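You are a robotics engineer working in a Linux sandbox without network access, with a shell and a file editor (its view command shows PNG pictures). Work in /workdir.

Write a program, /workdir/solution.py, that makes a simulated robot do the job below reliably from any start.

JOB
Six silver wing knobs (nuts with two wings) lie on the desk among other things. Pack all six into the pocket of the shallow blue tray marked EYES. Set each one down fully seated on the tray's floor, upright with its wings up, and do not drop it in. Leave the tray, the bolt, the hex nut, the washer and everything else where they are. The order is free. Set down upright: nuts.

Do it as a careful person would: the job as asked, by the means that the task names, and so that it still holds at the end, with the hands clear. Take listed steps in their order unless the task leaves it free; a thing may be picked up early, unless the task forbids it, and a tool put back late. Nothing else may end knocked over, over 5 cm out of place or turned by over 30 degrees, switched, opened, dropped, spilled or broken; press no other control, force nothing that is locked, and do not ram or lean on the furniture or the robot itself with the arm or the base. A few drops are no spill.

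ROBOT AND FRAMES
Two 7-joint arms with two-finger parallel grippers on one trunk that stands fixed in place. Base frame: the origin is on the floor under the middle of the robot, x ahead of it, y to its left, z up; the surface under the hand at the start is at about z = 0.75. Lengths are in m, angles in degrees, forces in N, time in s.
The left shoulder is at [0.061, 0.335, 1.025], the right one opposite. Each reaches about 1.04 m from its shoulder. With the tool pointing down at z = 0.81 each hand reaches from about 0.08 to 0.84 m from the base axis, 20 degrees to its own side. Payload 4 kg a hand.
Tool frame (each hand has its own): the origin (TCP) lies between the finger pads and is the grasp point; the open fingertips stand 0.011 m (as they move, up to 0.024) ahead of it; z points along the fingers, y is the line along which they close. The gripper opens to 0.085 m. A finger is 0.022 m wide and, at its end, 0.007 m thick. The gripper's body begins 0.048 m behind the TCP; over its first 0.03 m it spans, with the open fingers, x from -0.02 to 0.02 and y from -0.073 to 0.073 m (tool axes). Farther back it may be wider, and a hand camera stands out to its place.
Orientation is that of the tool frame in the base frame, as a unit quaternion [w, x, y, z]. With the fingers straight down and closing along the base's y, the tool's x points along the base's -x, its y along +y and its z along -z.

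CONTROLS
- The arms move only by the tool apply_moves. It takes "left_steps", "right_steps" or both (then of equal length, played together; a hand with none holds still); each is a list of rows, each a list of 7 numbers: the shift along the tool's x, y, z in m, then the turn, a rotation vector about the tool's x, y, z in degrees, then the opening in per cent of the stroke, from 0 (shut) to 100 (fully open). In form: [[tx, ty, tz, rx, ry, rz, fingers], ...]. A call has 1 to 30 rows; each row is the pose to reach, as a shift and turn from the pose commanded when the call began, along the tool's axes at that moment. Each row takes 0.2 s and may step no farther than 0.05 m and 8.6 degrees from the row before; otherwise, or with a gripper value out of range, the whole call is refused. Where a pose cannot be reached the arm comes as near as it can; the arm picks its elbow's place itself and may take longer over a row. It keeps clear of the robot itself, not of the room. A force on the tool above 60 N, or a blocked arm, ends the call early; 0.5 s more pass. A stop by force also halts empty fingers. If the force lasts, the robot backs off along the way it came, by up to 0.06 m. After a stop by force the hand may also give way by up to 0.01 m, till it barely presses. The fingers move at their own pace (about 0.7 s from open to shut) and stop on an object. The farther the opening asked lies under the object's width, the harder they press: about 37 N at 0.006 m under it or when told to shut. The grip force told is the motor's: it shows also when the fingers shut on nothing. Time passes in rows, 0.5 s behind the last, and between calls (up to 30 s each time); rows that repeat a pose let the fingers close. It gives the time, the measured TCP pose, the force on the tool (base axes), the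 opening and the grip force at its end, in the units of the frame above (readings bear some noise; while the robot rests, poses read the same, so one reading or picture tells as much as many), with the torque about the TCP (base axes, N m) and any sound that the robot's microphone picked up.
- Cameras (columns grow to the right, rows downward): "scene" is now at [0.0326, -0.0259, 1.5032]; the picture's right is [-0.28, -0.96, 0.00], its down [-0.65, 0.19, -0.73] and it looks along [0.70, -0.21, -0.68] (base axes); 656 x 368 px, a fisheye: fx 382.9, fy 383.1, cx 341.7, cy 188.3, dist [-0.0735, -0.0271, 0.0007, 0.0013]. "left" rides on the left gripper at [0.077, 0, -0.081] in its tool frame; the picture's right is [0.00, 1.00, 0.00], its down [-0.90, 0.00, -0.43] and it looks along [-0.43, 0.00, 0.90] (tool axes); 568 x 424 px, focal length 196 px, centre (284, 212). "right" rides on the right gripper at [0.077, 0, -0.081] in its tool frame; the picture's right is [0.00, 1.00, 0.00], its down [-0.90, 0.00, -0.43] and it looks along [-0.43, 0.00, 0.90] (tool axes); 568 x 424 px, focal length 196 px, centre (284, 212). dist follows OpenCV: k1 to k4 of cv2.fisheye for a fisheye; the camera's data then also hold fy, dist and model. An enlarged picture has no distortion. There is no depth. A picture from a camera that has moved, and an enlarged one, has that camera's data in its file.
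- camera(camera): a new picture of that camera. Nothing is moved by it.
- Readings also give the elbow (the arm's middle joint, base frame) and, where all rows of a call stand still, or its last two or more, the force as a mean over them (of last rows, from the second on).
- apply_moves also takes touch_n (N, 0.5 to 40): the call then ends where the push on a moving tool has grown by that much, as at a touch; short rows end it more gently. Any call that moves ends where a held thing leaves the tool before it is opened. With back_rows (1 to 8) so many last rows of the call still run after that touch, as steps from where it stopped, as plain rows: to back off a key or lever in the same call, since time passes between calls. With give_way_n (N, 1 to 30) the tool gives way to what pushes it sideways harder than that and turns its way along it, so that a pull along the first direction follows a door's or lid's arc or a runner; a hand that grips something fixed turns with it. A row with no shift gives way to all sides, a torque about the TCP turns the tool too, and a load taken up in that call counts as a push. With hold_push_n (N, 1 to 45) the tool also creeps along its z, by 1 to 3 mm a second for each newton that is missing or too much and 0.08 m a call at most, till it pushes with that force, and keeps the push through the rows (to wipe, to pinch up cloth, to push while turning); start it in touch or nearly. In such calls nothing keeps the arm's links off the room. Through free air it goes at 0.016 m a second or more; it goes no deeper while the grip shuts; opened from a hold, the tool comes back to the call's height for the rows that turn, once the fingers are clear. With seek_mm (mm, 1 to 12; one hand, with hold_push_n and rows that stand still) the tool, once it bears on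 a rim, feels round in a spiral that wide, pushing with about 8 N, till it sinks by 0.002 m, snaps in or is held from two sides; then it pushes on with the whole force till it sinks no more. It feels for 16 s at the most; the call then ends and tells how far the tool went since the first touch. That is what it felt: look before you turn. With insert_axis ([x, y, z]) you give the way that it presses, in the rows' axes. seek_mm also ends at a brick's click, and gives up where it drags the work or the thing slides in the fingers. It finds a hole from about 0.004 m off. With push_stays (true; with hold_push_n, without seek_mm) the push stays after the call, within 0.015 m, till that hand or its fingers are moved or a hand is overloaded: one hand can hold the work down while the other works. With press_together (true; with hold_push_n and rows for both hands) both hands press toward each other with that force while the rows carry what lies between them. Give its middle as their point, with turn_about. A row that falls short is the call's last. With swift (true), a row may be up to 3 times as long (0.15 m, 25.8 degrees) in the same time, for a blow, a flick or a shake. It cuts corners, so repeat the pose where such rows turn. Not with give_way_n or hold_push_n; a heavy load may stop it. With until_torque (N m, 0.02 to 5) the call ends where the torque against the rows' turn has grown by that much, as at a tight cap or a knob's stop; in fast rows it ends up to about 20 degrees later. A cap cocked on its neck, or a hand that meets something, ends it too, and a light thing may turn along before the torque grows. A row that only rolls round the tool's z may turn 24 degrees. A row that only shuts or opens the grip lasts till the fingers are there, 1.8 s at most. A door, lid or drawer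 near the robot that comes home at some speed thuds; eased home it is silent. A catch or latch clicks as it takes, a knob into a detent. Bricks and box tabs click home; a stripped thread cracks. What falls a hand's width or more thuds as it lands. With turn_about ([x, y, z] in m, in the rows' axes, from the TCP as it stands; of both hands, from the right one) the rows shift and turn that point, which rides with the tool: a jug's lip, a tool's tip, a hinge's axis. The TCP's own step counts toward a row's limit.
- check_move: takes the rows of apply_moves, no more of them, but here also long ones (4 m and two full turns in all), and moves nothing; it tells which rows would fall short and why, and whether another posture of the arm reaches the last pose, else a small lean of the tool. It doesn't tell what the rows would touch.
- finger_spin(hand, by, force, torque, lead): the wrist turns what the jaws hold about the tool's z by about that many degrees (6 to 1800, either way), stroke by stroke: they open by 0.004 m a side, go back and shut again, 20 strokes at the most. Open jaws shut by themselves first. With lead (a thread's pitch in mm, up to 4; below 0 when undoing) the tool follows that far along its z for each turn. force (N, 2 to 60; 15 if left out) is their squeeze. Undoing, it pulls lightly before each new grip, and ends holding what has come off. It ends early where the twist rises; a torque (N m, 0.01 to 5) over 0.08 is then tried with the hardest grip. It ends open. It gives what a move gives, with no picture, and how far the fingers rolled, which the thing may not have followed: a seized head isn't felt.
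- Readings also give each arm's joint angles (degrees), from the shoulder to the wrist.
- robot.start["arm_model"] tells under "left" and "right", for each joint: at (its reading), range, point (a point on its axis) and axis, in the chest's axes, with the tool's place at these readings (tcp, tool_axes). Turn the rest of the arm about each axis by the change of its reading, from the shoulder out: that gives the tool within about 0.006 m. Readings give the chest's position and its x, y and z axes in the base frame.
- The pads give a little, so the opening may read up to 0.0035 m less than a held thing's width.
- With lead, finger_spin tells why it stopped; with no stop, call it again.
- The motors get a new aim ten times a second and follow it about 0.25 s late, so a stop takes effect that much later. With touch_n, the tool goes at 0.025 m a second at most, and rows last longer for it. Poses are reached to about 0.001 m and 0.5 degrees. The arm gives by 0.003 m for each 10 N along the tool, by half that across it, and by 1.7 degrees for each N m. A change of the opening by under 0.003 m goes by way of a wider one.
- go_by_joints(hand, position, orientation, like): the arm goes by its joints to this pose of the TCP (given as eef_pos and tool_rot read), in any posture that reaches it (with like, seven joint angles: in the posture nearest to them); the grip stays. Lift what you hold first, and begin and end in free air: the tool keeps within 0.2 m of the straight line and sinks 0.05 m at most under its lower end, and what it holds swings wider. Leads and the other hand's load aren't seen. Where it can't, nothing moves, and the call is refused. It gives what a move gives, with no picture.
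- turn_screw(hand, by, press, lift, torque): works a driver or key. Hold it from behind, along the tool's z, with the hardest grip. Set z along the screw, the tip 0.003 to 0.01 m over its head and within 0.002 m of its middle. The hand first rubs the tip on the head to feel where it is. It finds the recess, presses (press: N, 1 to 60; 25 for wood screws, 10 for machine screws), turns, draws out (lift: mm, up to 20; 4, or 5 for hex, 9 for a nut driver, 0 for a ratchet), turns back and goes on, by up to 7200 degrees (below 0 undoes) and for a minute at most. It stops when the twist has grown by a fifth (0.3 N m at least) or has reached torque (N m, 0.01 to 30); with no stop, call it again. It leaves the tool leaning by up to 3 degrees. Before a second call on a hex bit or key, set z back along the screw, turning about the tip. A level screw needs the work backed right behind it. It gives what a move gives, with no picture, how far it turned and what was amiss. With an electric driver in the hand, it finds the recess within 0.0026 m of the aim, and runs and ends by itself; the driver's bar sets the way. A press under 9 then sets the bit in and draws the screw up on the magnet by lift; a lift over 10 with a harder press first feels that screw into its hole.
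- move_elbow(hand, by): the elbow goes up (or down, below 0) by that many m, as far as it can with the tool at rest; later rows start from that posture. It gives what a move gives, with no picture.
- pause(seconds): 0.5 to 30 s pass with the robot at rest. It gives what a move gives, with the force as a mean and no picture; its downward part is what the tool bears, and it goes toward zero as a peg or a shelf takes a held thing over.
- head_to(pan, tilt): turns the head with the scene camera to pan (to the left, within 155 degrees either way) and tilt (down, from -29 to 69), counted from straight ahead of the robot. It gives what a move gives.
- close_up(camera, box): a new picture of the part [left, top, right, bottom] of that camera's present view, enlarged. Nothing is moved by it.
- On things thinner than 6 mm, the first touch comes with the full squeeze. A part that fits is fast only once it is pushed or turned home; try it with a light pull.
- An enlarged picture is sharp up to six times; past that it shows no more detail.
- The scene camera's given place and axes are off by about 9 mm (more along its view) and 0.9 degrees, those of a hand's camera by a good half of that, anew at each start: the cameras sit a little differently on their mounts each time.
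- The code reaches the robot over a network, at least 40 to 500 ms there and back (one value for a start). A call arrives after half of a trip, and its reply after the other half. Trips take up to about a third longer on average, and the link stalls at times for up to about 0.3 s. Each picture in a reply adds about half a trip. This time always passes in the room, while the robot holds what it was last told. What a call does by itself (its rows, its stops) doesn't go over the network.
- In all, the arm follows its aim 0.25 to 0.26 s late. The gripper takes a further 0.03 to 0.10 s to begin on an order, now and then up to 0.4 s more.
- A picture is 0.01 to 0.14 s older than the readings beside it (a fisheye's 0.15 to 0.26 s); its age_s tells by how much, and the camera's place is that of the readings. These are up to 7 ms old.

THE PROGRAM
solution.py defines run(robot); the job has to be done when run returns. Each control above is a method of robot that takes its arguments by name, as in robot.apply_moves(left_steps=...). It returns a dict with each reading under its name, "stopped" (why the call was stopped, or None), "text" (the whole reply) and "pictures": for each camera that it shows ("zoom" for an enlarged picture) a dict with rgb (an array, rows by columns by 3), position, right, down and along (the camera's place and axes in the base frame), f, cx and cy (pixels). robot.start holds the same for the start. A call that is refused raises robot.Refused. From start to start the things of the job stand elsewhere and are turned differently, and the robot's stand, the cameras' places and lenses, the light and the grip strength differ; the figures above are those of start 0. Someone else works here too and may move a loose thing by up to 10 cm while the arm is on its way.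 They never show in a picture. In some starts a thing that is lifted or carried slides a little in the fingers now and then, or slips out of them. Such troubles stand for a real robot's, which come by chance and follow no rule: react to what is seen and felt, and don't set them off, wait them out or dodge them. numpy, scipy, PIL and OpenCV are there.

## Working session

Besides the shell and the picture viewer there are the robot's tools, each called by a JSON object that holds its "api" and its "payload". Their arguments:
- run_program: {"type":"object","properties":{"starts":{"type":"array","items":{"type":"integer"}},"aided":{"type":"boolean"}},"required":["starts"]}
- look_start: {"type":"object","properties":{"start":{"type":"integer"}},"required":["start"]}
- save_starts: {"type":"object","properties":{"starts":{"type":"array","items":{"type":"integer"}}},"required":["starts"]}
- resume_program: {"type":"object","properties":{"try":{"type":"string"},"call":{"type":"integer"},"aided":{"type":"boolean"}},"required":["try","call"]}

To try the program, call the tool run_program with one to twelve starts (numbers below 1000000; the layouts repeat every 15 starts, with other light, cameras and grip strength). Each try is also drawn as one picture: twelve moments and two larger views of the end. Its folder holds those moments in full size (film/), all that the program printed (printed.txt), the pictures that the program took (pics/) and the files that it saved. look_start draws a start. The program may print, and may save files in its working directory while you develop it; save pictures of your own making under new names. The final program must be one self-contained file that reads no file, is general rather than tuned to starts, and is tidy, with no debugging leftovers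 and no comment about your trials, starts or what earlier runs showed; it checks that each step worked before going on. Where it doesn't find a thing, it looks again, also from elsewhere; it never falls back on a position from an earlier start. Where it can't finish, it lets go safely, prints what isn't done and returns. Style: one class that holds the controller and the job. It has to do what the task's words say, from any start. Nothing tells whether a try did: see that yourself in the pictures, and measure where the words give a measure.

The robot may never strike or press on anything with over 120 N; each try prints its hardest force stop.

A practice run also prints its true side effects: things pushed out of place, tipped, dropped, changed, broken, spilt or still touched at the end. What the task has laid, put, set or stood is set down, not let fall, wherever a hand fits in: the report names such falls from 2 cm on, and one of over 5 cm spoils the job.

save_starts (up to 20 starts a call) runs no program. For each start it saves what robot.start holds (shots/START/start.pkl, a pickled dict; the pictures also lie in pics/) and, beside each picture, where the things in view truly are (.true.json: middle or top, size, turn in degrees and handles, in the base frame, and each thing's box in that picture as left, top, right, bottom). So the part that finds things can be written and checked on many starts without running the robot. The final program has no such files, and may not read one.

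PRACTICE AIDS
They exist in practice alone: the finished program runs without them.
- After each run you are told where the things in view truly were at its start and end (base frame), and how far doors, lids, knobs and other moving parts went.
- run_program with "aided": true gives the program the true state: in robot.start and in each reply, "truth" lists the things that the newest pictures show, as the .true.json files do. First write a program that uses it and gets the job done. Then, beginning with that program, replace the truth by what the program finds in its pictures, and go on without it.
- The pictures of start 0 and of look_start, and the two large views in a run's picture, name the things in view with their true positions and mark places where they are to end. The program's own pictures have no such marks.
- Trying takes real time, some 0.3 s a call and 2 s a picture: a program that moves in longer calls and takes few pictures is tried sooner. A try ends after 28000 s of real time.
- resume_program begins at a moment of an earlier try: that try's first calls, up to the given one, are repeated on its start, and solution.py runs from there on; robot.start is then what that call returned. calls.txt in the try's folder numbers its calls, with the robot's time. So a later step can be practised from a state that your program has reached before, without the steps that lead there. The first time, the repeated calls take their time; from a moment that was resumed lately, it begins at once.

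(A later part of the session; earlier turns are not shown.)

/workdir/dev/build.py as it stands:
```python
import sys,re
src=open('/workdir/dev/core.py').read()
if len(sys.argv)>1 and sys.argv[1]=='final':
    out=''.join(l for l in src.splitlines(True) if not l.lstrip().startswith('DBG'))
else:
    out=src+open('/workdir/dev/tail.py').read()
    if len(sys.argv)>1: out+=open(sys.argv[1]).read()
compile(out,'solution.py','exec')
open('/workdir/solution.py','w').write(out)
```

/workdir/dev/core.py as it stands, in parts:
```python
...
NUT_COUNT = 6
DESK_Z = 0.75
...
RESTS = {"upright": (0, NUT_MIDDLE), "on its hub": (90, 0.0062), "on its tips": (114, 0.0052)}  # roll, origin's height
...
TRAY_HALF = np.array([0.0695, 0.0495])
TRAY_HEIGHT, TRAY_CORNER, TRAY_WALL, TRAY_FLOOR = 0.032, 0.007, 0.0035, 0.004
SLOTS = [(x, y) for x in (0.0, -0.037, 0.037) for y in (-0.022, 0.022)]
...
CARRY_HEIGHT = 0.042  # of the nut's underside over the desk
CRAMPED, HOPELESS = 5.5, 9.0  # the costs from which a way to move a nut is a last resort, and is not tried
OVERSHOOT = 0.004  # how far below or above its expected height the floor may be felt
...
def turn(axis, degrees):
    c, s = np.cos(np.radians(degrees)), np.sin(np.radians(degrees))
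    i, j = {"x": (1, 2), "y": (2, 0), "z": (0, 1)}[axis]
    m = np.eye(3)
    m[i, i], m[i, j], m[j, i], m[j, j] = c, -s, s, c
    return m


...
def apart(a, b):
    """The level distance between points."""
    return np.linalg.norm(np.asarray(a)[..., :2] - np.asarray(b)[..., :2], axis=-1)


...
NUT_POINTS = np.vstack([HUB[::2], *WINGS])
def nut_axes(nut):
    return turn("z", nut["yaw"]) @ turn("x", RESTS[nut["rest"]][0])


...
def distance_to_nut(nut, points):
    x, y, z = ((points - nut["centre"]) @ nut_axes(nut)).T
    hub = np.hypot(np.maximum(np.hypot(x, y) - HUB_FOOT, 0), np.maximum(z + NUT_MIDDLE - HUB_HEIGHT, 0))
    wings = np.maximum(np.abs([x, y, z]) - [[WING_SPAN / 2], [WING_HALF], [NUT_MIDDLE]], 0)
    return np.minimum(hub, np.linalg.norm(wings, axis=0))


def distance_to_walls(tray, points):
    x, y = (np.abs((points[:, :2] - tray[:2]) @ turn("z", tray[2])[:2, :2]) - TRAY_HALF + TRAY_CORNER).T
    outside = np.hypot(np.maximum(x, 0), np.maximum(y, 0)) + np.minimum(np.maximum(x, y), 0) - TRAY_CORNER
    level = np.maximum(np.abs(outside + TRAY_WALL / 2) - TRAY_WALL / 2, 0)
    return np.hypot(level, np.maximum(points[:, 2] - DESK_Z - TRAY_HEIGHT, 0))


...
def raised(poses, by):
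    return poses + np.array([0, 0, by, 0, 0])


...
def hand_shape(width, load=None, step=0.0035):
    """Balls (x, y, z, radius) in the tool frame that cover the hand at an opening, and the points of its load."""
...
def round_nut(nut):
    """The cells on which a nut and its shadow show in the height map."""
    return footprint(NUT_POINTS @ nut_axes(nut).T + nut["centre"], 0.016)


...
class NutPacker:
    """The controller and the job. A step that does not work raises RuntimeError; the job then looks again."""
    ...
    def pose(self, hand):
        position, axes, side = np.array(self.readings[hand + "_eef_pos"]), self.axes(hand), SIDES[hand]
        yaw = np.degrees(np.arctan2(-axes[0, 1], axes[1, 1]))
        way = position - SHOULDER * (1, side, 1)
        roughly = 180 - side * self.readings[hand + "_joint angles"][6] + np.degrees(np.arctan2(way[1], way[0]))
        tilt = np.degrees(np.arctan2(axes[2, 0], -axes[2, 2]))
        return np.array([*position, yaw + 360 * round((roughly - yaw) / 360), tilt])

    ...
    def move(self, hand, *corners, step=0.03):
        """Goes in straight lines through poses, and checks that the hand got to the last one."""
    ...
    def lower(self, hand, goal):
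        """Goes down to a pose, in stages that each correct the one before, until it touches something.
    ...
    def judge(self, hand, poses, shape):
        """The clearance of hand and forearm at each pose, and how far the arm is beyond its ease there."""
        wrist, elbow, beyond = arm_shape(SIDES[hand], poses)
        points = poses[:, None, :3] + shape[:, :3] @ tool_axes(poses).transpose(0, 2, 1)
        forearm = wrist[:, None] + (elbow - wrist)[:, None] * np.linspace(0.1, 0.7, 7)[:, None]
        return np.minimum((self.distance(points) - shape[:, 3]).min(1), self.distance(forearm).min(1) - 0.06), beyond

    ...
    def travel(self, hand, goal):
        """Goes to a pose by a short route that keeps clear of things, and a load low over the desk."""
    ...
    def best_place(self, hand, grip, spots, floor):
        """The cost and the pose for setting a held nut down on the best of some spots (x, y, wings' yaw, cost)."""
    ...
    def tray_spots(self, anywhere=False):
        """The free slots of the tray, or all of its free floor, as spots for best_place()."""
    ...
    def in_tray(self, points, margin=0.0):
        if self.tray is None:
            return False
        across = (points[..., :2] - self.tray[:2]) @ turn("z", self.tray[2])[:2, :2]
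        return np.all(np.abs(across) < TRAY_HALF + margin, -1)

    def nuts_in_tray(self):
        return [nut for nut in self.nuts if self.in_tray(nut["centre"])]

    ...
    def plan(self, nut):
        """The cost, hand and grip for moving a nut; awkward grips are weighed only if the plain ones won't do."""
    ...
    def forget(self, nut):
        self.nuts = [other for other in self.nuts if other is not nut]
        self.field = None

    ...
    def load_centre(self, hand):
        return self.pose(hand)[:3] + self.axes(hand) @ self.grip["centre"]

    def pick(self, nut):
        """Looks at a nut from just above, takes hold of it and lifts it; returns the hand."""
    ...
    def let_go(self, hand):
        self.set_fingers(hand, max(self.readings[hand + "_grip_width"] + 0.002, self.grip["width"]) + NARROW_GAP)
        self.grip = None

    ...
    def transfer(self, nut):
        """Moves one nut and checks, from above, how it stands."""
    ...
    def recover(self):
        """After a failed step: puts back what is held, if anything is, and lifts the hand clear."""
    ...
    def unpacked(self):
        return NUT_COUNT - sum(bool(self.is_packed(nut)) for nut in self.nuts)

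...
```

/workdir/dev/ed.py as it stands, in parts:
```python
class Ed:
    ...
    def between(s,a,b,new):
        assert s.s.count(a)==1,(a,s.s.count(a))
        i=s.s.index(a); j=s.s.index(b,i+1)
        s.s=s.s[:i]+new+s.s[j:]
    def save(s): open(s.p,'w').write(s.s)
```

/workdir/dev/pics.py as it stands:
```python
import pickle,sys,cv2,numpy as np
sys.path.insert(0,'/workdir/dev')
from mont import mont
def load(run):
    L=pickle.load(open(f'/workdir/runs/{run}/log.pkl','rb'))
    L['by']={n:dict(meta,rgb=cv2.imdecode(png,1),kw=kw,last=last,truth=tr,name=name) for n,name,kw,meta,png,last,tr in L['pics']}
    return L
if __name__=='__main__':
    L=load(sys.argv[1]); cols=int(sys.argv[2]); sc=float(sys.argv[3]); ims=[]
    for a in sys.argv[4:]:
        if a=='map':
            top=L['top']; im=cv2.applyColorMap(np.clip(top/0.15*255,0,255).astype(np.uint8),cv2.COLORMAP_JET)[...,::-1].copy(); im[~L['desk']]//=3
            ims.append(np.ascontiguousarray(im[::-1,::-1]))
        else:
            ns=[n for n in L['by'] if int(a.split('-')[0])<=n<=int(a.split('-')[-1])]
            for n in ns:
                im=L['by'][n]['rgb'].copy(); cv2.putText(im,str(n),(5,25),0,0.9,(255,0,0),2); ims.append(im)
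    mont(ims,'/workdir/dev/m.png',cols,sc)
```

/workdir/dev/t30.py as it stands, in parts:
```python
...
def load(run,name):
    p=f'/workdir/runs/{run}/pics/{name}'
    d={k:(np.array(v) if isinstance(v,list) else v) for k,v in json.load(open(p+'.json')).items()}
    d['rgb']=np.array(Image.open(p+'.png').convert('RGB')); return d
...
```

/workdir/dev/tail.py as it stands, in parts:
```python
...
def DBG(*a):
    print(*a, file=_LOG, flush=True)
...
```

```bash
cd /workdir/dev && diff core_v2.py core.py; cat tail.py; cat drop2.py; cat off.py; cat t44.py
```

```text
52,53c52,53
< HOPELESS = 9.0  # the cost from which a way to move a nut is not tried
< OVERSHOOT = 0.004  # how far below the floor a touch is sought
---
> CRAMPED, HOPELESS = 5.5, 9.0  # the costs from which a way to move a nut is a last resort, and is not tried
> OVERSHOOT = 0.004  # how far below or above its expected height the floor may be felt
742a743,745
>     def nuts_in_tray(self):
>         return [nut for nut in self.nuts if self.in_tray(nut["centre"])]
> 
754c757
<     def best_transfer(self, nut, picks, tray_too=True):
---
>     def best_transfer(self, nut, picks):
757a761
>         A nut that lies, or a packed one that is in the way, can only go to the desk.
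760c764
<         if tray_too and nut["rest"] == "upright":
---
>         if nut["rest"] == "upright" and not self.is_packed(nut):
762c766
<         best = (HOPELESS,)
---
>         best = (HOPELESS, None, None, None, None)
770c774
<         DBG("  plan", np.round(nut["centre"], 4), round(nut["yaw"]), nut["rest"], *((best[1], best[2]["hold"], np.round(best[2]["pose"], 3), "skew", best[2]["skew"], "open", round(best[2]["opening"], 3), "->", np.round(best[3], 3), DBG_best) if len(best) > 1 else ["NONE"]))
---
>         DBG("  plan", np.round(nut["centre"], 4), round(nut["yaw"]), nut["rest"], *((best[1], best[2]["hold"], np.round(best[2]["pose"], 3), "skew", best[2]["skew"], "open", round(best[2]["opening"], 3), "->", np.round(best[3], 3), DBG_best) if best[1] else ["NONE"]))
774,775c778
<         """The hand and the grip with which to take a nut; awkward grips are weighed only if the plain ones won't do."""
<         DBG_STATE(self, nut)
---
>         """The cost, hand and grip for moving a nut; awkward grips are weighed only if the plain ones won't do."""
777c780
<         for awkward, enough in ((0.3, 1.0), (np.inf, HOPELESS)):
---
>         for awkward in (0.3, np.inf):
781,783c784,786
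<             if best[0] < enough:
<                 return best[1:3]
<         raise RuntimeError("no grip and place suit a nut")
---
>             if best[0] < 1:
>                 break
>         return best[:3]
785c788,794
<     def plan_place(self, hand, nut, tray_too):
---
>     def plan_pick(self, nut):
>         cost, hand, grip = self.plan(nut)
>         if cost == HOPELESS:
>             raise RuntimeError("no grip and place suit a nut")
>         return hand, grip
> 
>     def plan_place(self, hand, nut):
787c796
<         best = self.best_transfer(nut, [(0, hand, self.grip)], tray_too)
---
>         best = self.best_transfer(nut, [(0, hand, self.grip)])
918a928,944
>     def look_past_load(self, hand):
>         """Looks down past the held nut for nuts that have left their places in the tray or come near its own."""
>         before = len(self.nuts_in_tray())
>         pic, spots = self.look(hand)
>         empty = room(from_above(pic, blueness(pic["rgb"]) > 0.15, TRAY_FLOOR + HUB_HEIGHT)) > 0.005
>         for nut in self.nuts_in_tray():
>             over_the_rim = on_plane(pic, project(pic, nut["centre"]), DESK_Z + TRAY_HEIGHT)
>             if empty[cells(nut["centre"])] and self.in_tray(over_the_rim, -0.008):
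>                 self.forget(nut)
>         load = self.load_centre(hand)
>         hidden = on_plane(pic, project(pic, load), DESK_Z + NUT_MIDDLE)
>         for spot in spots[(apart(spots, load) < 0.07) & (apart(spots, hidden) > 0.02)]:
>             if all(apart(spot, nut["centre"]) > 0.008 for nut in self.nuts):
>                 self.examine(hand, pic, spot, 0.01)
>         if len(self.nuts_in_tray()) < before:
>             raise RuntimeError("a nut has left its place in the tray")
> 
965a992,994
>     def load_centre(self, hand):
>         return self.pose(hand)[:3] + self.axes(hand) @ self.grip["centre"]
> 
968c997
<         hand, grip = self.plan(nut)
---
>         hand, grip = self.plan_pick(nut)
975c1004
<             hand, grip = self.plan(nut)
---
>             hand, grip = self.plan_pick(nut)
994c1023
<     def hover_over_place(self, hand, nut, tray_too):
---
>     def hover_over_place(self, hand, nut):
996c1025
<         pose, above = self.plan_place(hand, nut, tray_too)
---
>         pose, above = self.plan_place(hand, nut)
1000,1001c1029,1030
<             self.look(hand)
<             pose, above = self.plan_place(hand, nut, tray_too)
---
>             self.look_past_load(hand)
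>             pose, above = self.plan_place(hand, nut)
1012,1024c1041,1046
<         """Sets the held nut down by touch; returns where it stands. If the tray won't take it, the desk does."""
<         for tray_too in (True, True, False, False):
<             pose = self.hover_over_place(hand, nut, tray_too)
<             above = self.pose(hand)
<             short, touched = self.lower(hand, raised(pose, -OVERSHOOT))
<             DBG("  set down", round(short - OVERSHOOT, 4), touched)
<             if not self.holding(hand):
<                 raise RuntimeError("the nut left the fingers")
<             if touched and short - OVERSHOOT < 0.009:
<                 spot = self.pose(hand)[:3] + self.axes(hand) @ self.grip["centre"]
<                 self.let_go(hand)
<                 self.move(hand, raised(self.pose(hand), 0.06), step=0.012)
<                 return spot
---
>         """Sets the held nut down by touch, and lets go only if that comes at the floor; returns where it stands."""
>         pose = self.hover_over_place(hand, nut)
>         above = self.pose(hand)
>         short, touched = self.lower(hand, raised(pose, -OVERSHOOT))
>         DBG("  set down", round(short - OVERSHOOT, 4), touched)
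>         if not touched or short > 2 * OVERSHOOT or not self.holding(hand):
1026c1048,1052
<         raise RuntimeError("the nut did not come down on the floor")
---
>             raise RuntimeError("the nut did not come down on the floor")
>         spot = self.load_centre(hand)
>         self.let_go(hand)
>         self.move(hand, raised(self.pose(hand), 0.06), step=0.012)
>         return spot
1037a1064,1071
>     def make_room(self, nut):
>         """Sets the neighbours of a loose nut in the tray out on the desk, nearest first, until it is easy to take."""
>         for other in sorted(self.nuts_in_tray(), key=lambda other: apart(other["centre"], nut["centre"]))[1:]:
>             if self.plan(nut)[0] < CRAMPED:
>                 return
>             if self.plan(other)[0] < HOPELESS:
>                 self.transfer(other)
> 
1064c1098
<                    key=lambda nut: (self.tries(nut) // 2, not self.in_tray(nut["centre"]), -side * nut["centre"][1]))
---
>                    key=lambda nut: (not self.in_tray(nut["centre"]), self.tries(nut) // 2, -side * nut["centre"][1]))
1067c1101
<         """Looks into the tray once more and measures every nut anew."""
---
>         """Looks into the tray, measures every nut in it anew, and finds those that have come to lie elsewhere."""
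1070c1104
<         for nut in list(self.nuts):
---
>         for nut in self.nuts_in_tray():
1072a1107,1108
>         if len(self.nuts) < NUT_COUNT:
>             self.scan(hand, self.tray)
1075c1111
<         last_seen = None
---
>         last_seen, in_doubt = None, False
1077c1113
<             if not self.unpacked():
---
>             if in_doubt or not self.unpacked():
1079d1114
<                 last_seen = self.tray
1083a1119
>             last_seen, in_doubt = self.tray, False
1084a1121,1122
>                 if self.in_tray(nut["centre"]):
>                     self.make_room(nut)
1087d1124
<                 print("Looking again, as", trouble)
1088a1126
>                 print("Looking again, as", trouble)
1090,1091c1128,1129
<                 last_seen = self.pose(self.working) if self.grip else nut["centre"]
<                 self.recover()
---
>                 in_doubt = self.in_tray(self.pose(self.working), 0.05)
>                 last_seen = self.recover() or nut["centre"]


# ---- dev harness
import time as _time, pickle as _pickle, traceback as _tb
np.set_printoptions(suppress=True, linewidth=200)
_LOG = open("dbg.txt", "w")
def DBG(*a):
    print(*a, file=_LOG, flush=True)
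_STATES = []
def DBG_STATE(job, nut):
    import copy, zlib
    _STATES.append(zlib.compress(_pickle.dumps(({k: v for k, v in vars(job).items() if k not in ("robot", "field", "readings", "views")}, {k: v for k, v in job.readings.items() if k not in ("pictures", "truth")}, nut, job.robot.n))))
class _Proxy:
    def __init__(s, r):
        s.r = r; s.start = r.start; s.Refused = r.Refused; s.n = 0; s.pics = []; s.truth = {}; s.last = r.start; s.known = []; s.poses = []
    def __getattr__(s, name):
        f = getattr(s.r, name)
        def call(**kw):
            s.n += 1
            rep = f(**kw)
            h = "left" if "left_steps" in kw or kw.get("hand") == "left" else "right"
            if "time_s" in rep and name not in ("camera", "close_up"):
                s.last = rep
                DBG("#%d %s %s t=%.1f rows=%s p=%s w=%.4f F=%s j=%s %s" % (s.n, name, h, rep["time_s"], len(kw.get(h + "_steps", [])), rep[h + "_eef_pos"], rep[h + "_grip_width"], rep[h + "_contact_force"], np.round(rep[h + "_joint angles"]).astype(int), ("e=%s " % np.round(rep[h + "_elbow"], 2)) + (rep["stopped"] or "")))
                s.poses.append((s.n, h, rep[h + "_eef_pos"], rep[h + "_tool_rot"], rep[h + "_elbow"], rep[h + "_grip_width"], rep[h + "_joint angles"]))
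                extra = [l for l in rep["text"].splitlines() if "sound" in l.lower() or "heard" in l.lower()]
                if extra: DBG("   SOUND", extra)
            else:
                DBG("#%d %s %s" % (s.n, name, kw))
                for pic in rep.get("pictures", {}).values():
                    s.pics.append((s.n, name, kw, {k: v for k, v in pic.items() if k != "rgb"}, cv2.imencode(".png", pic["rgb"])[1], {k: v for k, v in s.last.items() if k not in ("pictures", "text", "truth", "arm_model")}, rep.get("truth")))
            now = [(t["name"][:8], *np.round(t["centre"], 4).tolist(), round(t.get("yaw", 0)), round(t.get("tilt", 0))) for t in rep.get("truth") or [] if t["name"] in ("wing nut", "eye tray")]
            new = [t for t in now if t not in s.known]
            if new: DBG("        TRUTH", *new)
            s.known += new
            return rep
        return call
def run(robot):
    p = _Proxy(robot); job = NutPacker(p); t0 = _time.time()
    try:
        job.run()
    except Exception:
        DBG(_tb.format_exc()); print(_tb.format_exc()[-600:])
    finally:
        DBG("real %.0f cpu %.0f" % (_time.time() - t0, _time.process_time()))
        _pickle.dump(dict(poses=p.poses, states=_STATES, pics=p.pics, top=job.top, desk=job.desk, nuts=job.nuts, tray=job.tray, mounts=job.mounts), open("log.pkl", "wb"))

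# ---- dev only: let nuts fall on purpose somewhere along the carry, to practise the recovery
_play = NutPacker.play
def _dropping(self, hand, poses, **options):
    if not hasattr(self, "rng"):
        self.rng = np.random.default_rng(int(1e6 * abs(self.robot.start["pictures"]["scene"]["position"][1]) + self.robot.start["pictures"]["scene"]["rgb"].sum()) % 99991)
        self.fall = list(np.cumsum(self.rng.integers(8, 55, 3))); self.rows = 0
    if self.grip and self.openings[hand] == 0 and not options and np.ptp(poses[:, :3], axis=0).max() > 0.002 and self.fall:
        k = self.fall[0] - self.rows
        if k < len(poses) - 1:
            self.fall.pop(0); k = max(k, 1); self.rows += k
            position, axes = np.array(self.readings[hand + "_eef_pos"]), self.axes(hand)
            poses = poses[:k + 2]
            turns = Rotation.from_matrix(axes.T @ tool_axes(poses)).as_rotvec(degrees=True)
            fingers = np.where(np.arange(len(poses)) >= k - 1, 100 * (self.grip["width"] + 0.004) / STROKE, 0)
            self.readings = self.robot.apply_moves(**{hand + "_steps": np.column_stack([(poses[:, :3] - position) @ axes, turns, fingers]).tolist()})
            _play(self, hand, np.array([self.pose(hand)] * 2))
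            DBG("DROP", np.round(self.pose(hand), 3)); print("DROP")
            return "it left"
        self.rows += len(poses)
    return _play(self, hand, poses, **options)
NutPacker.play = _dropping
import sys,pickle,zlib,time,types
sys.path.insert(0,'/workdir/dev')
import numpy as np, builtins
np.set_printoptions(suppress=True,linewidth=200)
builtins.DBG=lambda *a: print(*a)
builtins.DBG_STATE=lambda *a: None
import core
from core import *
from pics import load
def job_from(L,k=None):
    st=pickle.load(open('/workdir/shots/0/start.pkl','rb'))
    job=NutPacker(types.SimpleNamespace(start=st))
    if k is None:
        job.top,job.desk,job.tray,job.nuts=L['top'],L['desk'],L['tray'],L['nuts']; job.working='right'
        for n in job.nuts: n.setdefault('staged',False)
        return job
    v,r,nut,n=pickle.loads(zlib.decompress(L['states'][k])); vars(job).update(v); job.readings=r
    return job,nut,n
from t43 import *
from mont import mont
import json
class Fake:
    Refused=KeyError
    def __init__(s,run): s.run=run; s.start=pickle.load(open('/workdir/shots/0/start.pkl','rb')); s.next=None
    def head_to(s,**k): return s.start
    def close_up(s,**k): return dict(pictures=dict(zoom=loadpic(s.run,s.next)))
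    def camera(s,camera): return dict(pictures={camera:loadpic(s.run,s.next)})
def rebuild(run,upto):
    names,m=mounts_of(run); r=Fake(run); job=NutPacker(r); job.mounts=m
    r.next=names[0]; job.look_with_head()
    for n in names[1:]:
        if int(n[:3])>upto: break
        if not n.endswith('zoom'): r.next=n; hand=n.split('_')[1]; pic,_=job.look(hand); job.working=hand
        elif 'hand' in dir():
            z=shifted(loadpic(run,n),m[hand]); H,W=z['rgb'].shape[:2]
            if np.linalg.norm(z['position']-pic['position'])<0.002:
                r.next=n; job.examine(hand,pic,on_plane(z,(W/2,H/2),0.758))
    return job
def mapimg(top,desk):
    im=cv2.applyColorMap(np.clip(top/0.2*255,0,255).astype(np.uint8),cv2.COLORMAP_JET)[...,::-1].copy(); im[~desk]//=3
    return np.ascontiguousarray(im[::-1,::-1])
if __name__=='__main__':
    job=rebuild('017_start114',104); job.robot=None; pickle.dump(job,open('j114.pkl','wb'))
    print(job.tray,[np.round(n['centre'],3) for n in job.nuts])
    mont([mapimg(job.other_things(),job.desk),loadpic('017_start114','056_right')['rgb']],'m.png',2,1.2)
```

```bash
cd /workdir/dev && cat ed.py && python - <<'E'
s=open('core.py').read()
old='''                in_doubt = self.in_tray(self.pose(self.working), 0.05)
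                last_seen = self.recover() or nut["centre"]
                self.forget(nut)
'''
new='''                in_doubt, was_held = self.in_tray(self.pose(self.working), 0.05), bool(self.grip)
                self.recover()
                last_seen = self.pose(self.working) if was_held else nut["centre"]
                self.forget(nut)
'''
assert s.count(old)==1
s=s.replace(old,new)
open('core.py','w').write(s)
E
python build.py final && awk 'length>120{print FILENAME": "FNR}' ../solution.py; python -m pyflakes ../solution.py 2>&1 | head; cp final_v2.py ../solution.py; cat t47.py; ls *.pkl; ls /workdir /workdir/tries 2>/dev/null | tail -40
```

```text
class Ed:
    def __init__(s,path='/workdir/dev/core.py'): s.p=path; s.s=open(path).read()
    def rep(s,a,b,n=1):
        assert s.s.count(a)==n,(a,s.s.count(a))
        s.s=s.s.replace(a,b)
    def between(s,a,b,new):
        assert s.s.count(a)==1,(a,s.s.count(a))
        i=s.s.index(a); j=s.s.index(b,i+1)
        s.s=s.s[:i]+new+s.s[j:]
    def save(s): open(s.p,'w').write(s.s)
python3.13: No module named pyflakes
from off import *
from mont import mont
import os
cv2.setNumThreads(1); builtins.DBG=lambda *a:None
from multiprocessing import Pool
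def one(run):
    L=load(run); out=[]
    for n,p in L['by'].items():
        if p['name']!='camera' or not p['truth']: continue
        h=p['kw']['camera']; last=p['last']; tcp=np.array(last[h+'_eef_pos'])
        N=[t for t in p['truth'] if t['name']=='wing nut']; tr=[t for t in p['truth'] if t['name']=='eye tray']
        held=[t for t in N if t['centre'][2]>0.785]
        if not held or not tr or apart(tr[0]['centre'],tcp)>0.07: continue
        pic=shifted(p,L['mounts'][h]); tray=np.array([*tr[0]['centre'][:2],tr[0]['yaw']])
        job=types.SimpleNamespace(tray=tray); inside=lambda q,m=0: NutPacker.in_tray(job,np.asarray(q),m)
        blue=blueness(pic['rgb'])>0.15; rm=room(from_above(pic,blue,0.013))
        peaks=CORNER+CELL*np.argwhere(glints(pic)); peaks=peaks[inside(peaks)]
        stand=[t for t in N if t not in held and inside(t['centre'])]
        def open_(c): return inside(on_plane(pic,project(pic,np.r_[c[:2],0.763]),0.782),-0.008)
        nuts=[(float(rm[cells(np.array(t['centre'])+d)]),bool(open_(t['centre']))) for t in stand for d in ((0,0,0),(.003,0,0),(-.003,0,0),(0,.003,0),(0,-.003,0))]
        slots=np.array(SLOTS)@turn('z',tray[2])[:2,:2].T+tray[:2]
        empty=[(float(rm[cells(s)]),bool(open_(s)),float(apart(s,held[0]['centre']))) for s in slots if all(apart(s,t['centre'])>0.02 for t in stand)]
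        rec=[(float(apart(peaks,t['centre']).min()) if len(peaks) else 9,float(apart(t['centre'],held[0]['centre']))) for t in stand]
        un=[]
        for s in peaks:
            if all(apart(s,t['centre'])>0.008 for t in stand):
                f=fit_nut(pic,s,0.754,0.012); d=min([apart(f['centre'],t['centre']) for t in stand]+[9])
                un.append((float(f['lead']),float(d),f['rest'],run,n,s))
        out.append((nuts,empty,rec,un))
    return out
runs=[r for r in sorted(os.listdir('../runs')) if r[:3] in ('010','011','012','016') and os.path.exists(f'../runs/{r}/log.pkl')]
R=sum(Pool(2).map(one,runs,1),[]); pickle.dump(R,open('t47.pkl','wb'))
print(len(R),'hovers')
n=np.array(sum((r[0] for r in R),[])); print('nut room open',np.histogram(1000*n[n[:,1]>0,0],[0,1,3,4.1,5,6.1,8,100])[0],'not open',np.histogram(1000*n[n[:,1]==0,0],[0,1,3,4.1,5,6.1,8,100])[0])
e=np.array(sum((r[1] for r in R),[])); 
for nm,m in (('target',e[:,2]<0.012),('others',e[:,2]>=0.012)): print('empty',nm,np.histogram(1000*(e[:,0]*e[:,1])[m],[0,1,3,4.1,5,6.1,8,100])[0])
c=np.array(sum((r[2] for r in R),[])); print('glint dist',np.histogram(1000*c[:,0],[0,3,5,8,12,16,20,1e5])[0])
u=sum((r[3] for r in R),[]); print('unexplained',len(u),'true fits',sum(x[1]<0.006 and x[0]>0 for x in u)); print(sorted([x for x in u if x[1]>=0.006],key=lambda x:-x[0])[:8])
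F015.pkl
F_s8.pkl
cal_true.pkl
fits.pkl
fits015.pkl
hard.pkl
hard2.pkl
j114.pkl
maps.pkl
maps_shadow.pkl
spots_data.pkl
t21.pkl
t47.pkl
/workdir:
dev
pics
runs
shots
solution.py
start0
```

```bash
cd /workdir/dev && cat > t48.py <<'E'
from off import *
cv2.setNumThreads(1); builtins.DBG=lambda *a:None
from multiprocessing import Pool
def mk(c,yaw,rest,moves=1): return dict(centre=np.array([c[0],c[1],0.754+RESTS[rest][1]]),yaw=yaw,rest=rest,floor=0.754,moves=moves,lead=0.1)
def one(seed):
    job=pickle.load(open('j114.pkl','rb')); rng=np.random.default_rng(seed)
    for n in job.nuts: job.top[round_nut(n)]=0
    job.grip=None; tray=job.tray
    slots=np.array(SLOTS)@turn('z',tray[2])[:2,:2].T+tray[:2]
    k=rng.integers(2,6); job.nuts=[mk(s,tray[2]+90,'upright') for s in slots[rng.permutation(6)[:k]]]
    while True:
        c=rng.uniform(-1,1,2)*TRAY_HALF@turn('z',tray[2])[:2,:2].T+tray[:2]
        n=mk(c,rng.uniform(0,360),rng.choice(['on its hub','on its tips']),0)
        P=NUT_POINTS@nut_axes(n).T+n['centre']
        if job.in_tray(P,-TRAY_WALL).all() and all(distance_to_nut(o,P).min()>0.0005 for o in job.nuts): break
    job.nuts.append(n); job.field=None; log=[]
    wall=distance_to_walls(tray,P).min()
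    for other in sorted(job.nuts_in_tray(),key=lambda o:apart(o['centre'],n['centre']))[1:]+[None]:
        c,h,g=job.plan(n)
        cl=job.judge(h,g['pose'][None],hand_shape(g['opening']))[0][0] if h else 0
        log.append((round(float(c),1),g and g['hold'],g and g['swing'],round(1000*float(cl),1)))
        if c<CRAMPED or other is None: break
        c=job.plan(other)[0]; log.append(round(float(c),1))
        if c<HOPELESS: job.forget(other)
    return seed,int(k),round(1000*float(wall),1),log
for r in Pool(2).imap(one,range(24)): print(r,flush=True)
E
time python t48.py
```

```text
(0, 5, 4.5, [(9.0, None, None, 0.0), 9.0, (9.0, None, None, 0.0), 3.5, (9.0, None, None, 0.0), 3.3, (9.0, None, None, 0.0), 3.4, (9.0, None, None, 0.0), 3.4, (9.0, None, None, 0.0)])
(1, 3, 22.6, [(9.0, None, None, 0.0), 4.3, (4.9, 'tips', 0, 4.3)])
(2, 5, 24.2, [(9.0, None, None, 0.0), 6.0, (9.0, None, None, 0.0), 9.0, (9.0, None, None, 0.0), 9.0, (9.0, None, None, 0.0), 3.4, (9.0, None, None, 0.0), 3.4, (9.0, None, None, 0.0)])
(3, 5, 25.8, [(5.3, 'tips', 0, 3.3)])
(4, 4, 5.1, [(9.0, None, None, 0.0), 9.0, (9.0, None, None, 0.0), 3.4, (9.0, None, None, 0.0), 3.4, (9.0, None, None, 0.0), 3.4, (9.0, None, None, 0.0)])
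(5, 4, 0.7, [(5.5, 'ends', 0, 3.1), 4.4, (5.1, 'ends', 0, 4.7)])
(6, 3, 16.4, [(7.4, 'ends', 0, 1.3), 3.5, (4.4, 'tips', 0, 6.0)])
(7, 5, 34.3, [(9.0, None, None, 0.0), 3.6, (4.5, 'ends', 0, 9.4)])
(8, 4, 5.9, [(9.0, None, None, 0.0), 9.0, (9.0, None, None, 0.0), 9.0, (9.0, None, None, 0.0), 3.5, (9.0, None, None, 0.0), 3.4, (9.0, None, None, 0.0)])
(9, 3, 6.2, [(9.0, None, None, 0.0), 3.4, (9.0, None, None, 0.0), 3.4, (9.0, None, None, 0.0), 3.4, (9.0, None, None, 0.0)])
(10, 5, 0.1, [(9.0, None, None, 0.0), 3.7, (9.0, None, None, 0.0), 3.4, (9.0, None, None, 0.0), 3.4, (9.0, None, None, 0.0), 3.4, (9.0, None, None, 0.0), 3.4, (9.0, None, None, 0.0)])
(11, 2, 9.8, [(5.0, 'tips', 0, 3.6)])
(12, 4, 11.4, [(9.0, None, None, 0.0), 9.0, (9.0, None, None, 0.0), 9.0, (9.0, None, None, 0.0), 9.0, (9.0, None, None, 0.0), 3.4, (9.0, None, None, 0.0)])
(13, 5, 5.8, [(9.0, None, None, 0.0), 9.0, (9.0, None, None, 0.0), 9.0, (9.0, None, None, 0.0), 9.0, (9.0, None, None, 0.0), 3.4, (9.0, None, None, 0.0), 3.4, (9.0, None, None, 0.0)])
(14, 2, 32.0, [(4.5, 'ends', 0, 8.8)])
(15, 5, 5.5, [(9.0, None, None, 0.0), 3.6, (9.0, None, None, 0.0), 3.5, (9.0, None, None, 0.0), 3.4, (9.0, None, None, 0.0), 3.4, (9.0, None, None, 0.0), 3.4, (9.0, None, None, 0.0)])
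(16, 4, 18.0, [(9.0, None, None, 0.0), 9.0, (9.0, None, None, 0.0), 9.0, (9.0, None, None, 0.0), 9.0, (9.0, None, None, 0.0), 3.4, (9.0, None, None, 0.0)])
(17, 4, 3.6, [(9.0, None, None, 0.0), 9.0, (9.0, None, None, 0.0), 3.5, (9.0, None, None, 0.0), 3.5, (9.0, None, None, 0.0), 3.4, (9.0, None, None, 0.0)])
(18, 5, 28.9, [(9.0, None, None, 0.0), 9.0, (9.0, None, None, 0.0), 9.0, (9.0, None, None, 0.0), 3.7, (9.0, None, None, 0.0), 3.5, (9.0, None, None, 0.0), 3.4, (9.0, None, None, 0.0)])
(19, 4, 13.0, [(9.0, None, None, 0.0), 9.0, (9.0, None, None, 0.0), 9.0, (9.0, None, None, 0.0), 6.2, (9.0, None, None, 0.0), 3.4, (9.0, None, None, 0.0)])
(20, 5, 2.7, [(9.0, None, None, 0.0), 3.5, (9.0, None, None, 0.0), 3.4, (9.0, None, None, 0.0), 3.3, (9.0, None, None, 0.0), 3.4, (9.0, None, None, 0.0), 3.4, (9.0, None, None, 0.0)])
(21, 3, 9.3, [(9.0, None, None, 0.0), 9.0, (9.0, None, None, 0.0), 3.7, (9.0, None, None, 0.0), 3.9, (9.0, None, None, 0.0)])
(22, 5, 24.0, [(9.0, None, None, 0.0), 9.0, (9.0, None, None, 0.0), 9.0, (9.0, None, None, 0.0), 6.0, (9.0, None, None, 0.0), 3.5, (9.0, None, None, 0.0), 3.4, (9.0, None, None, 0.0)])
(23, 2, 7.4, [(9.0, None, None, 0.0), 3.5, (9.0, None, None, 0.0), 3.4, (9.0, None, None, 0.0)])
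real	4m0.675s
user	7m39.464s
sys	0m7.627s
```

```bash
cd /workdir/dev && python - <<'E'
from ed import Ed
e=Ed()
e.between('''        for other in sorted(self.nuts_in_tray(), key=lambda other: apart(other["centre"], nut["centre"]))[1:]:''','''    def recover(self):''','''        for _ in range(NUT_COUNT - 1):
            if self.plan(nut)[0] < CRAMPED:
                return
            neighbours = sorted(self.nuts_in_tray(), key=lambda other: apart(other["centre"], nut["centre"]))[1:]
            movable = next((other for other in neighbours if self.plan(other)[0] < HOPELESS), None)
            if movable is None:
                return
            self.transfer(movable)

''')
e.save()
E
python build.py && grep -n "def make_room" -A14 core.py
```

```text
1064:    def make_room(self, nut):
1065-        """Sets the neighbours of a loose nut in the tray out on the desk, nearest first, until it is easy to take."""
1066-        for _ in range(NUT_COUNT - 1):
1067-            if self.plan(nut)[0] < CRAMPED:
1068-                return
1069-            neighbours = sorted(self.nuts_in_tray(), key=lambda other: apart(other["centre"], nut["centre"]))[1:]
1070-            movable = next((other for other in neighbours if self.plan(other)[0] < HOPELESS), None)
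1071-            if movable is None:
1072-                return
1073-            self.transfer(movable)
1074-
1075-    def recover(self):
1076-        """After a failed step: puts back what is held, if anything is, and lifts the hand clear."""
1077-        hand = self.working
1078-        if self.grip:
```

{"api": "run_program", "payload": {"starts": [113,114,101], "aided": true}}

```text
start 113: the program ran to its end; ended at 453 s after 250 calls; force stops 0; side effects: none; picture: runs/022_start113/film.png
truly, at the start (base frame, m): wing nut middle [0.649, 0.16, 0.76], turned 78.0 degrees; eye tray middle [0.581, -0.051, 0.766], turned 103.0 degrees; wing nut middle [0.397, 0.098, 0.76], turned 112.0 degrees; wing nut middle [0.55, 0.185, 0.76], turned 107.0 degrees; wing nut middle [0.476, 0.013, 0.76], turned -157.0 degrees; wing nut middle [0.567, -0.217, 0.76], turned 12.0 degrees; wing nut middle [0.609, -0.265, 0.76], turned 131.0 degrees; washer middle [0.56, -0.26, 0.751], turned -90.0 degrees; pen pot middle [0.7, -0.25, 0.799], turned -90.0 degrees; nut middle [0.49, -0.025, 0.754], turned -90.0 degrees; bolt middle [0.53, 0.1, 0.759], turned -90.0 degrees; eraser middle [0.73, -0.12, 0.756], turned -90.0 degrees; vision computer middle [0.752, -0.41, 0.934], turned -90.0 degrees; brass screw eye middle [0.75, 0.21, 0.804], turned -90.0 degrees; brass screw eye middle [0.75, 0.15, 0.804], turned -90.0 degrees; brass screw eye middle [0.75, 0.09, 0.804], turned -90.0 degrees
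truly, at the end (base frame, m): wing nut middle [0.55, -0.021, 0.764], turned 14.0 degrees; eye tray middle [0.581, -0.051, 0.766], turned 103.0 degrees; wing nut middle [0.612, -0.081, 0.764], turned 13.0 degrees; wing nut middle [0.603, -0.046, 0.764], turned 26.0 degrees; wing nut middle [0.569, -0.092, 0.764], turned -164.0 degrees; wing nut middle [0.561, -0.056, 0.764], turned 14.0 degrees; wing nut middle [0.596, -0.013, 0.764], turned -167.0 degrees; capture button middle [0.375, 0.63, 0.784], slid to -0.0 (shut 0.0, open 0.002); vision computer middle [0.752, -0.41, 0.934], turned -90.0 degrees; pen pot middle [0.7, -0.25, 0.799], turned -90.0 degrees
truly, parts that move: capture button slides from 0 (shut) to 2 (open) mm: -0 at the start, -0 to -0 on the way, -0 at the end; vision computer power button slides from 0 (shut) to 2 (open) mm: -0 at the start, -0 to -0 on the way, -0 at the end
All six wing nuts stand upright in the tray.

start 114: the program ran to its end; ended at 403 s after 181 calls; force stops 0; side effects: none; picture: runs/022_start114/film.png
truly, at the start (base frame, m): wing nut middle [0.57, 0.287, 0.76], turned 53.0 degrees; eye tray middle [0.644, 0.064, 0.766], turned -86.0 degrees; wing nut middle [0.42, 0.145, 0.76], turned 45.0 degrees; wing nut middle [0.512, -0.021, 0.76], turned -126.0 degrees; wing nut middle [0.46, -0.104, 0.76], turned -143.0 degrees; wing nut middle [0.453, -0.319, 0.76], turned -36.0 degrees; wing nut middle [0.565, -0.085, 0.76], turned -8.0 degrees; vision computer power button middle [0.563, -0.398, 0.977], slid to -0.0 (shut 0.0, open 0.002); bolt middle [0.53, 0.15, 0.759], turned -90.0 degrees; brass screw eye middle [0.75, 0.26, 0.804], turned -90.0 degrees; brass screw eye middle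 [0.75, 0.2, 0.804], turned -90.0 degrees; brass screw eye middle [0.75, 0.14, 0.804], turned -90.0 degrees; test block middle [0.75, 0.2, 0.772], turned -90.0 degrees; washer middle [0.56, -0.21, 0.751], turned -90.0 degrees; nut middle [0.49, 0.025, 0.754], turned -90.0 degrees; vision computer middle [0.752, -0.36, 0.934], turned -90.0 degrees
truly, at the end (base frame, m): wing nut middle [0.661, 0.101, 0.764], turned 5.0 degrees; eye tray middle [0.644, 0.064, 0.766], turned -86.0 degrees; wing nut middle [0.668, 0.065, 0.764], turned 4.0 degrees; wing nut middle [0.618, 0.098, 0.764], turned 4.0 degrees; wing nut middle [0.624, 0.062, 0.764], turned 172.0 degrees; wing nut middle [0.625, 0.025, 0.764], turned 4.0 degrees; wing nut middle [0.669, 0.029, 0.764], turned 4.0 degrees; capture button middle [0.375, 0.68, 0.784], slid to -0.0 (shut 0.0, open 0.002); vision computer middle [0.752, -0.36, 0.934], turned -90.0 degrees; washer middle [0.56, -0.21, 0.751], turned -90.0 degrees; bolt middle [0.53, 0.15, 0.759], turned -90.0 degrees
truly, parts that move: vision computer power button slides from 0 (shut) to 2 (open) mm: -0 at the start, -0 to -0 on the way, -0 at the end; capture button slides from 0 (shut) to 2 (open) mm: -0 at the start, -0 to -0 on the way, -0 at the end
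All six wing nuts stand upright in the tray.

start 101: the program ran to its end; ended at 510 s after 258 calls; force stops 0; side effects: none; picture: runs/022_start101/film.png
truly, at the start (base frame, m): wing nut middle [0.442, 0.038, 0.76], turned 4.0 degrees; eye tray middle [0.596, -0.114, 0.766], turned 165.0 degrees; wing nut middle [0.602, 0.164, 0.76], turned -47.0 degrees; wing nut middle [0.653, 0.012, 0.76], turned 61.0 degrees; wing nut middle [0.435, -0.086, 0.76], turned 109.0 degrees; wing nut middle [0.508, -0.405, 0.76], turned 83.0 degrees; wing nut middle [0.595, -0.274, 0.76], turned 55.0 degrees; vision computer power button middle [0.563, -0.498, 0.977], slid to -0.0 (shut 0.0, open 0.002); washer middle [0.56, -0.31, 0.751], turned -90.0 degrees; pen pot middle [0.7, -0.3, 0.799], turned -90.0 degrees; vision computer middle [0.752, -0.46, 0.934], turned -90.0 degrees; bolt middle [0.53, 0.05, 0.759], turned -90.0 degrees; nut middle [0.49, -0.075, 0.754], turned -90.0 degrees; eraser middle [0.73, -0.17, 0.756], turned -90.0 degrees; brass screw eye middle [0.75, 0.04, 0.804], turned -90.0 degrees; brass screw eye middle [0.75, 0.1, 0.804], turned -90.0 degrees
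truly, at the end (base frame, m): wing nut middle [0.636, -0.102, 0.764], turned -117.0 degrees; eye tray middle [0.596, -0.114, 0.766], turned 165.0 degrees; wing nut middle [0.553, -0.126, 0.764], turned -105.0 degrees; wing nut middle [0.567, -0.083, 0.764], turned 74.0 degrees; wing nut middle [0.59, -0.136, 0.764], turned 75.0 degrees; wing nut middle [0.605, -0.095, 0.764], turned 75.0 degrees; wing nut middle [0.626, -0.144, 0.764], turned 75.0 degrees; capture button middle [0.375, 0.58, 0.784], slid to -0.0 (shut 0.0, open 0.002); washer middle [0.56, -0.31, 0.751], turned -90.0 degrees; vision computer middle [0.752, -0.46, 0.934], turned -90.0 degrees; pen pot middle [0.7, -0.3, 0.799], turned -90.0 degrees
truly, parts that move: vision computer power button slides from 0 (shut) to 2 (open) mm: -0 at the start, -0 to -0 on the way, -0 at the end; capture button slides from 0 (shut) to 2 (open) mm: -0 at the start, -0 to -0 on the way, -0 at the end
All six wing nuts stand upright in the tray.
```

```bash
cd /workdir/runs && for r in 022_start113 022_start114 022_start101; do echo == $r; cat $r/printed.txt; grep -n -E "TROUBLE|route|set down|SOUND" $r/dbg.txt | cut -c1-220; done; grep -n -E "TRUTH|TROUBLE|plan|set down" 022_start113/dbg.txt | cut -c1-260 | tail -70
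```

```text
== 022_start113
All six wing nuts stand upright in the tray.
192:  set down 0.0005 True
276:  set down 0.0 True
334:  set down -0.0012 True
382:  set down -0.0 True
432:  set down -0.0003 True
476:  set down -0.0001 True
523:  set down -0.0 True
== 022_start114
All six wing nuts stand upright in the tray.
124:  set down -0.0003 True
169:  set down 0.0006 True
215:  set down -0.0002 True
265:  set down -0.0004 True
311:  set down -0.0001 True
364:  set down 0.0006 True
== 022_start101
All six wing nuts stand upright in the tray.
150:  set down 0.0014 True
201:  set down 0.0003 True
251:  set down 0.0005 True
298:  set down 0.0007 True
347:  set down 0.0004 True
391:  set down 0.0008 True
438:  set down 0.0003 True
488:  set down -0.0004 True
536:  set down 0.0004 True
286:  plan [0.4782 0.0118 0.7596] 22 upright NONE
287:  plan [0.4782 0.0118 0.7596] 22 upright right fore wing [  0.462   0.005   0.782 201.91    0.   ] skew 0 open 0.015 -> [  0.594  -0.086   0.786 193.7     0.   ] toll 0.0 pick 0.84 place 0.45
295:  plan [0.4753 0.0118 0.7596] 24 upright NONE
296:  plan [0.4753 0.0118 0.7596] 24 upright right hind wing [  0.492   0.019   0.782 204.023   0.   ] skew 0 open 0.015 -> [  0.586  -0.087   0.786 193.7     0.   ] toll 0.0 pick 0.69 place 0.45
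304:  plan [0.4757 0.0116 0.7596] 24 upright NONE
305:  plan [0.4757 0.0116 0.7596] 24 upright right hind wing [  0.492   0.019   0.782 203.974   0.   ] skew 0 open 0.015 -> [  0.586  -0.087   0.786 193.7     0.   ] toll 0.0 pick 0.69 place 0.45
312:        TRUTH ('wing nut', 0.476, 0.012, 0.76, -155, 1)
314:        TRUTH ('wing nut', 0.475, 0.012, 0.801, -155, 0)
315:  plan [0.4757 0.0116 0.7596] 24 upright right hind wing [  0.492   0.019   0.782 203.974   0.   ] skew 0 open 0.015 -> [  0.586  -0.087   0.786 193.7     0.   ] toll 0.0 pick 0.00 place 0.45
318:        TRUTH ('wing nut', 0.569, -0.093, 0.803, -166, 1)
324:  plan [0.4757 0.0116 0.7596] 24 upright right hind wing [  0.586  -0.087   0.786 193.7     0.   ] skew 0 open 0.015 -> [  0.586  -0.087   0.786 193.7     0.   ] toll 0.0 pick 0.00 place 0.15
327:        TRUTH ('wing nut', 0.57, -0.092, 0.802, -166, 1)
329:        TRUTH ('wing nut', 0.569, -0.091, 0.789, -166, 0)
331:        TRUTH ('wing nut', 0.569, -0.091, 0.771, -166, 0)
333:        TRUTH ('wing nut', 0.569, -0.091, 0.764, -166, 1)
334:  set down -0.0012 True
336:        TRUTH ('wing nut', 0.569, -0.092, 0.764, -164, 0)
345:  plan [0.3981 0.0978 0.7596] 113 upright right hub [  0.398   0.098   0.775 292.604   0.   ] skew 0 open 0.028 -> [  0.611  -0.081   0.779 193.7     0.   ] toll 0.0 pick 0.13 place 0.48
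353:  plan [0.3972 0.0977 0.7596] 113 upright right hub [  0.397   0.098   0.775 293.311   0.   ] skew 0 open 0.028 -> [  0.611  -0.081   0.779 193.7     0.   ] toll 0.0 pick 0.00 place 0.48
360:        TRUTH ('wing nut', 0.396, 0.098, 0.76, 113, 0)
362:        TRUTH ('wing nut', 0.396, 0.097, 0.802, 113, 0)
363:  plan [0.3972 0.0977 0.7596] 113 upright right hub [  0.397   0.098   0.775 293.311   0.   ] skew 0 open 0.028 -> [  0.611  -0.081   0.779 193.7     0.   ] toll 0.0 pick 0.00 place 0.48
366:        TRUTH ('wing nut', 0.611, -0.081, 0.801, 13, 0)
372:  plan [0.3972 0.0977 0.7596] 113 upright right hub [  0.611  -0.081   0.779 193.7     0.   ] skew 0 open 0.028 -> [  0.611  -0.081   0.779 193.7     0.   ] toll 0.0 pick 0.00 place 0.15
375:        TRUTH ('wing nut', 0.612, -0.081, 0.801, 13, 0)
377:        TRUTH ('wing nut', 0.611, -0.082, 0.789, 14, 0)
379:        TRUTH ('wing nut', 0.613, -0.081, 0.769, 14, 0)
381:        TRUTH ('wing nut', 0.612, -0.081, 0.764, 13, 0)
382:  set down -0.0 True
392:  plan [0.6475 0.1578 0.7596] 81 upright NONE
393:  plan [0.6475 0.1578 0.7596] 81 upright right tips [  0.642   0.159   0.779 350.817 -24.   ] skew 90 open 0.05 -> [  0.455  -0.157   0.779 330.    -24.   ] toll 1.2 pick 0.69 place 0.45
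402:  plan [0.6497 0.16   0.7596] 79 upright NONE
403:  plan [0.6497 0.16   0.7596] 79 upright right tips [  0.644   0.161   0.779 348.999 -24.   ] skew 90 open 0.05 -> [  0.455  -0.157   0.779 330.    -24.   ] toll 1.2 pick 0.55 place 0.45
410:        TRUTH ('wing nut', 0.649, 0.16, 0.76, 79, 1)
412:        TRUTH ('wing nut', 0.649, 0.16, 0.803, 79, 1)
413:  plan [0.6497 0.16   0.7596] 79 upright right tips [  0.644   0.161   0.779 348.999 -24.   ] skew 90 open 0.05 -> [  0.455  -0.157   0.779 330.    -24.   ] toll 1.2 pick 0.00 place 0.45
416:        TRUTH ('wing nut', 0.502, 0.026, 0.803, 86, 10)
418:        TRUTH ('wing nut', 0.46, -0.159, 0.8, 59, 1)
422:  plan [0.6497 0.16   0.7596] 79 upright right tips [  0.455  -0.157   0.779 330.    -24.   ] skew 90 open 0.05 -> [  0.455  -0.157   0.779 330.    -24.   ] toll 1.2 pick 0.00 place 0.14
425:        TRUTH ('wing nut', 0.459, -0.16, 0.803, 60, 1)
427:        TRUTH ('wing nut', 0.459, -0.159, 0.79, 60, 1)
429:        TRUTH ('wing nut', 0.46, -0.16, 0.766, 60, 0)
431:        TRUTH ('wing nut', 0.46, -0.16, 0.76, 60, 0)
432:  set down -0.0003 True
442:  plan [ 0.46   -0.1601  0.7596] 60 upright right hub [  0.46   -0.16    0.775 240.262   0.   ] skew 0 open 0.028 -> [  0.55   -0.021   0.779 193.689   0.   ] toll 0.0 pick 0.15 place 0.46
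450:  plan [ 0.4603 -0.1612  0.7596] 60 upright right hub [  0.46   -0.161   0.775 240.159   0.   ] skew 0 open 0.028 -> [  0.55   -0.021   0.779 193.689   0.   ] toll 0.0 pick 0.02 place 0.46
458:        TRUTH ('wing nut', 0.46, -0.16, 0.802, 60, 0)
459:  plan [ 0.4603 -0.1612  0.7596] 60 upright right hub [  0.46   -0.161   0.775 240.159   0.   ] skew 0 open 0.028 -> [  0.55   -0.021   0.779 193.689   0.   ] toll 0.0 pick 0.00 place 0.46
462:        TRUTH ('wing nut', 0.55, -0.021, 0.8, 14, 1)
466:  plan [ 0.4603 -0.1612  0.7596] 60 upright right hub [  0.55   -0.021   0.779 193.689   0.   ] skew 0 open 0.028 -> [  0.55   -0.021   0.779 193.689   0.   ] toll 0.0 pick 0.00 place 0.15
469:        TRUTH ('wing nut', 0.551, -0.022, 0.802, 14, 1)
471:        TRUTH ('wing nut', 0.549, -0.021, 0.79, 14, 1)
473:        TRUTH ('wing nut', 0.55, -0.021, 0.768, 14, 1)
475:        TRUTH ('wing nut', 0.551, -0.021, 0.764, 14, 1)
476:  set down -0.0001 True
478:        TRUTH ('wing nut', 0.55, -0.021, 0.764, 14, 0)
487:  plan [0.5534 0.1848 0.7596] 108 upright right hub [  0.555   0.181   0.778 288.493  24.   ] skew 0 open 0.028 -> [  0.597  -0.049   0.782 205.689  24.   ] toll 0.0 pick 0.32 place 1.13
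488:  plan [0.5534 0.1848 0.7596] 108 upright right hub [  0.555   0.181   0.778 288.493  24.   ] skew 0 open 0.028 -> [  0.597  -0.049   0.782 205.689  24.   ] toll 0.0 pick 0.32 place 1.13
495:  plan [0.5508 0.1842 0.7596] 107 upright right hub [  0.552   0.18    0.778 287.172  24.   ] skew 0 open 0.028 -> [  0.597  -0.049   0.782 205.689  24.   ] toll 0.0 pick 0.19 place 1.13
496:  plan [0.5508 0.1842 0.7596] 107 upright right hub [  0.552   0.18    0.778 287.172  24.   ] skew 0 open 0.028 -> [  0.597  -0.049   0.782 205.689  24.   ] toll 0.0 pick 0.19 place 1.13
503:        TRUTH ('wing nut', 0.55, 0.185, 0.76, 107, 1)
505:        TRUTH ('wing nut', 0.551, 0.185, 0.8, 107, 0)
506:  plan [0.5508 0.1842 0.7596] 107 upright right hub [  0.552   0.18    0.778 287.172  24.   ] skew 0 open 0.028 -> [  0.597  -0.049   0.782 205.689  24.   ] toll 0.0 pick 0.00 place 1.13
509:        TRUTH ('wing nut', 0.603, -0.046, 0.803, 26, 0)
513:  plan [0.5508 0.1842 0.7596] 107 upright right hub [  0.597  -0.049   0.782 205.689  24.   ] skew 0 open 0.028 -> [  0.597  -0.049   0.782 205.689  24.   ] toll 0.0 pick 0.00 place 0.80
516:        TRUTH ('wing nut', 0.601, -0.046, 0.802, 26, 0)
518:        TRUTH ('wing nut', 0.601, -0.047, 0.789, 26, 0)
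520:        TRUTH ('wing nut', 0.602, -0.046, 0.769, 26, 0)
522:        TRUTH ('wing nut', 0.603, -0.046, 0.764, 26, 0)
523:  set down -0.0 True
```

```bash
cd /workdir/dev && cat > swap.py <<'E'

# ---- dev only: secretly move a packed nut inside the tray, or let one fall into it, to practise the recovery
_transfer = NutPacker.transfer
def _meddling(self, nut):
    _transfer(self, nut)
    if not hasattr(self, "rng"):
        self.rng = np.random.default_rng(int(1e6 * abs(self.robot.start["pictures"]["scene"]["position"][1]) + self.robot.start["pictures"]["scene"]["rgb"].sum()) % 99991)
        self.when = self.rng.integers(3, 6)
    if NUT_COUNT - self.unpacked() == self.when:
        self.when = -1
        packed = self.nuts_in_tray(); nut = packed[self.rng.integers(len(packed))]
        ghost = dict(nut, centre=nut["centre"].copy()); nut["moves"] = 0
        hand = self.pick(nut)
        self.nuts.append(ghost); self.field = None
        spots = self.tray_spots(True); spots[:, 3] = 3 * self.rng.random(len(spots))
        cost, pose = self.best_place(hand, self.grip, spots, DESK_Z + TRAY_FLOOR)
        self.travel(hand, raised(pose, CARRY_HEIGHT - TRAY_FLOOR))
        self.lower(hand, raised(pose, -OVERSHOOT)); print("MEDDLE", np.round(ghost["centre"], 3), np.round(self.load_centre(hand), 3)); DBG("MEDDLE")
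        self.let_go(hand); self.move(hand, raised(self.pose(hand), 0.06), step=0.012); self.target = None
NutPacker.transfer = _meddling
E
python build.py swap.py
```

```text
(no output)
```

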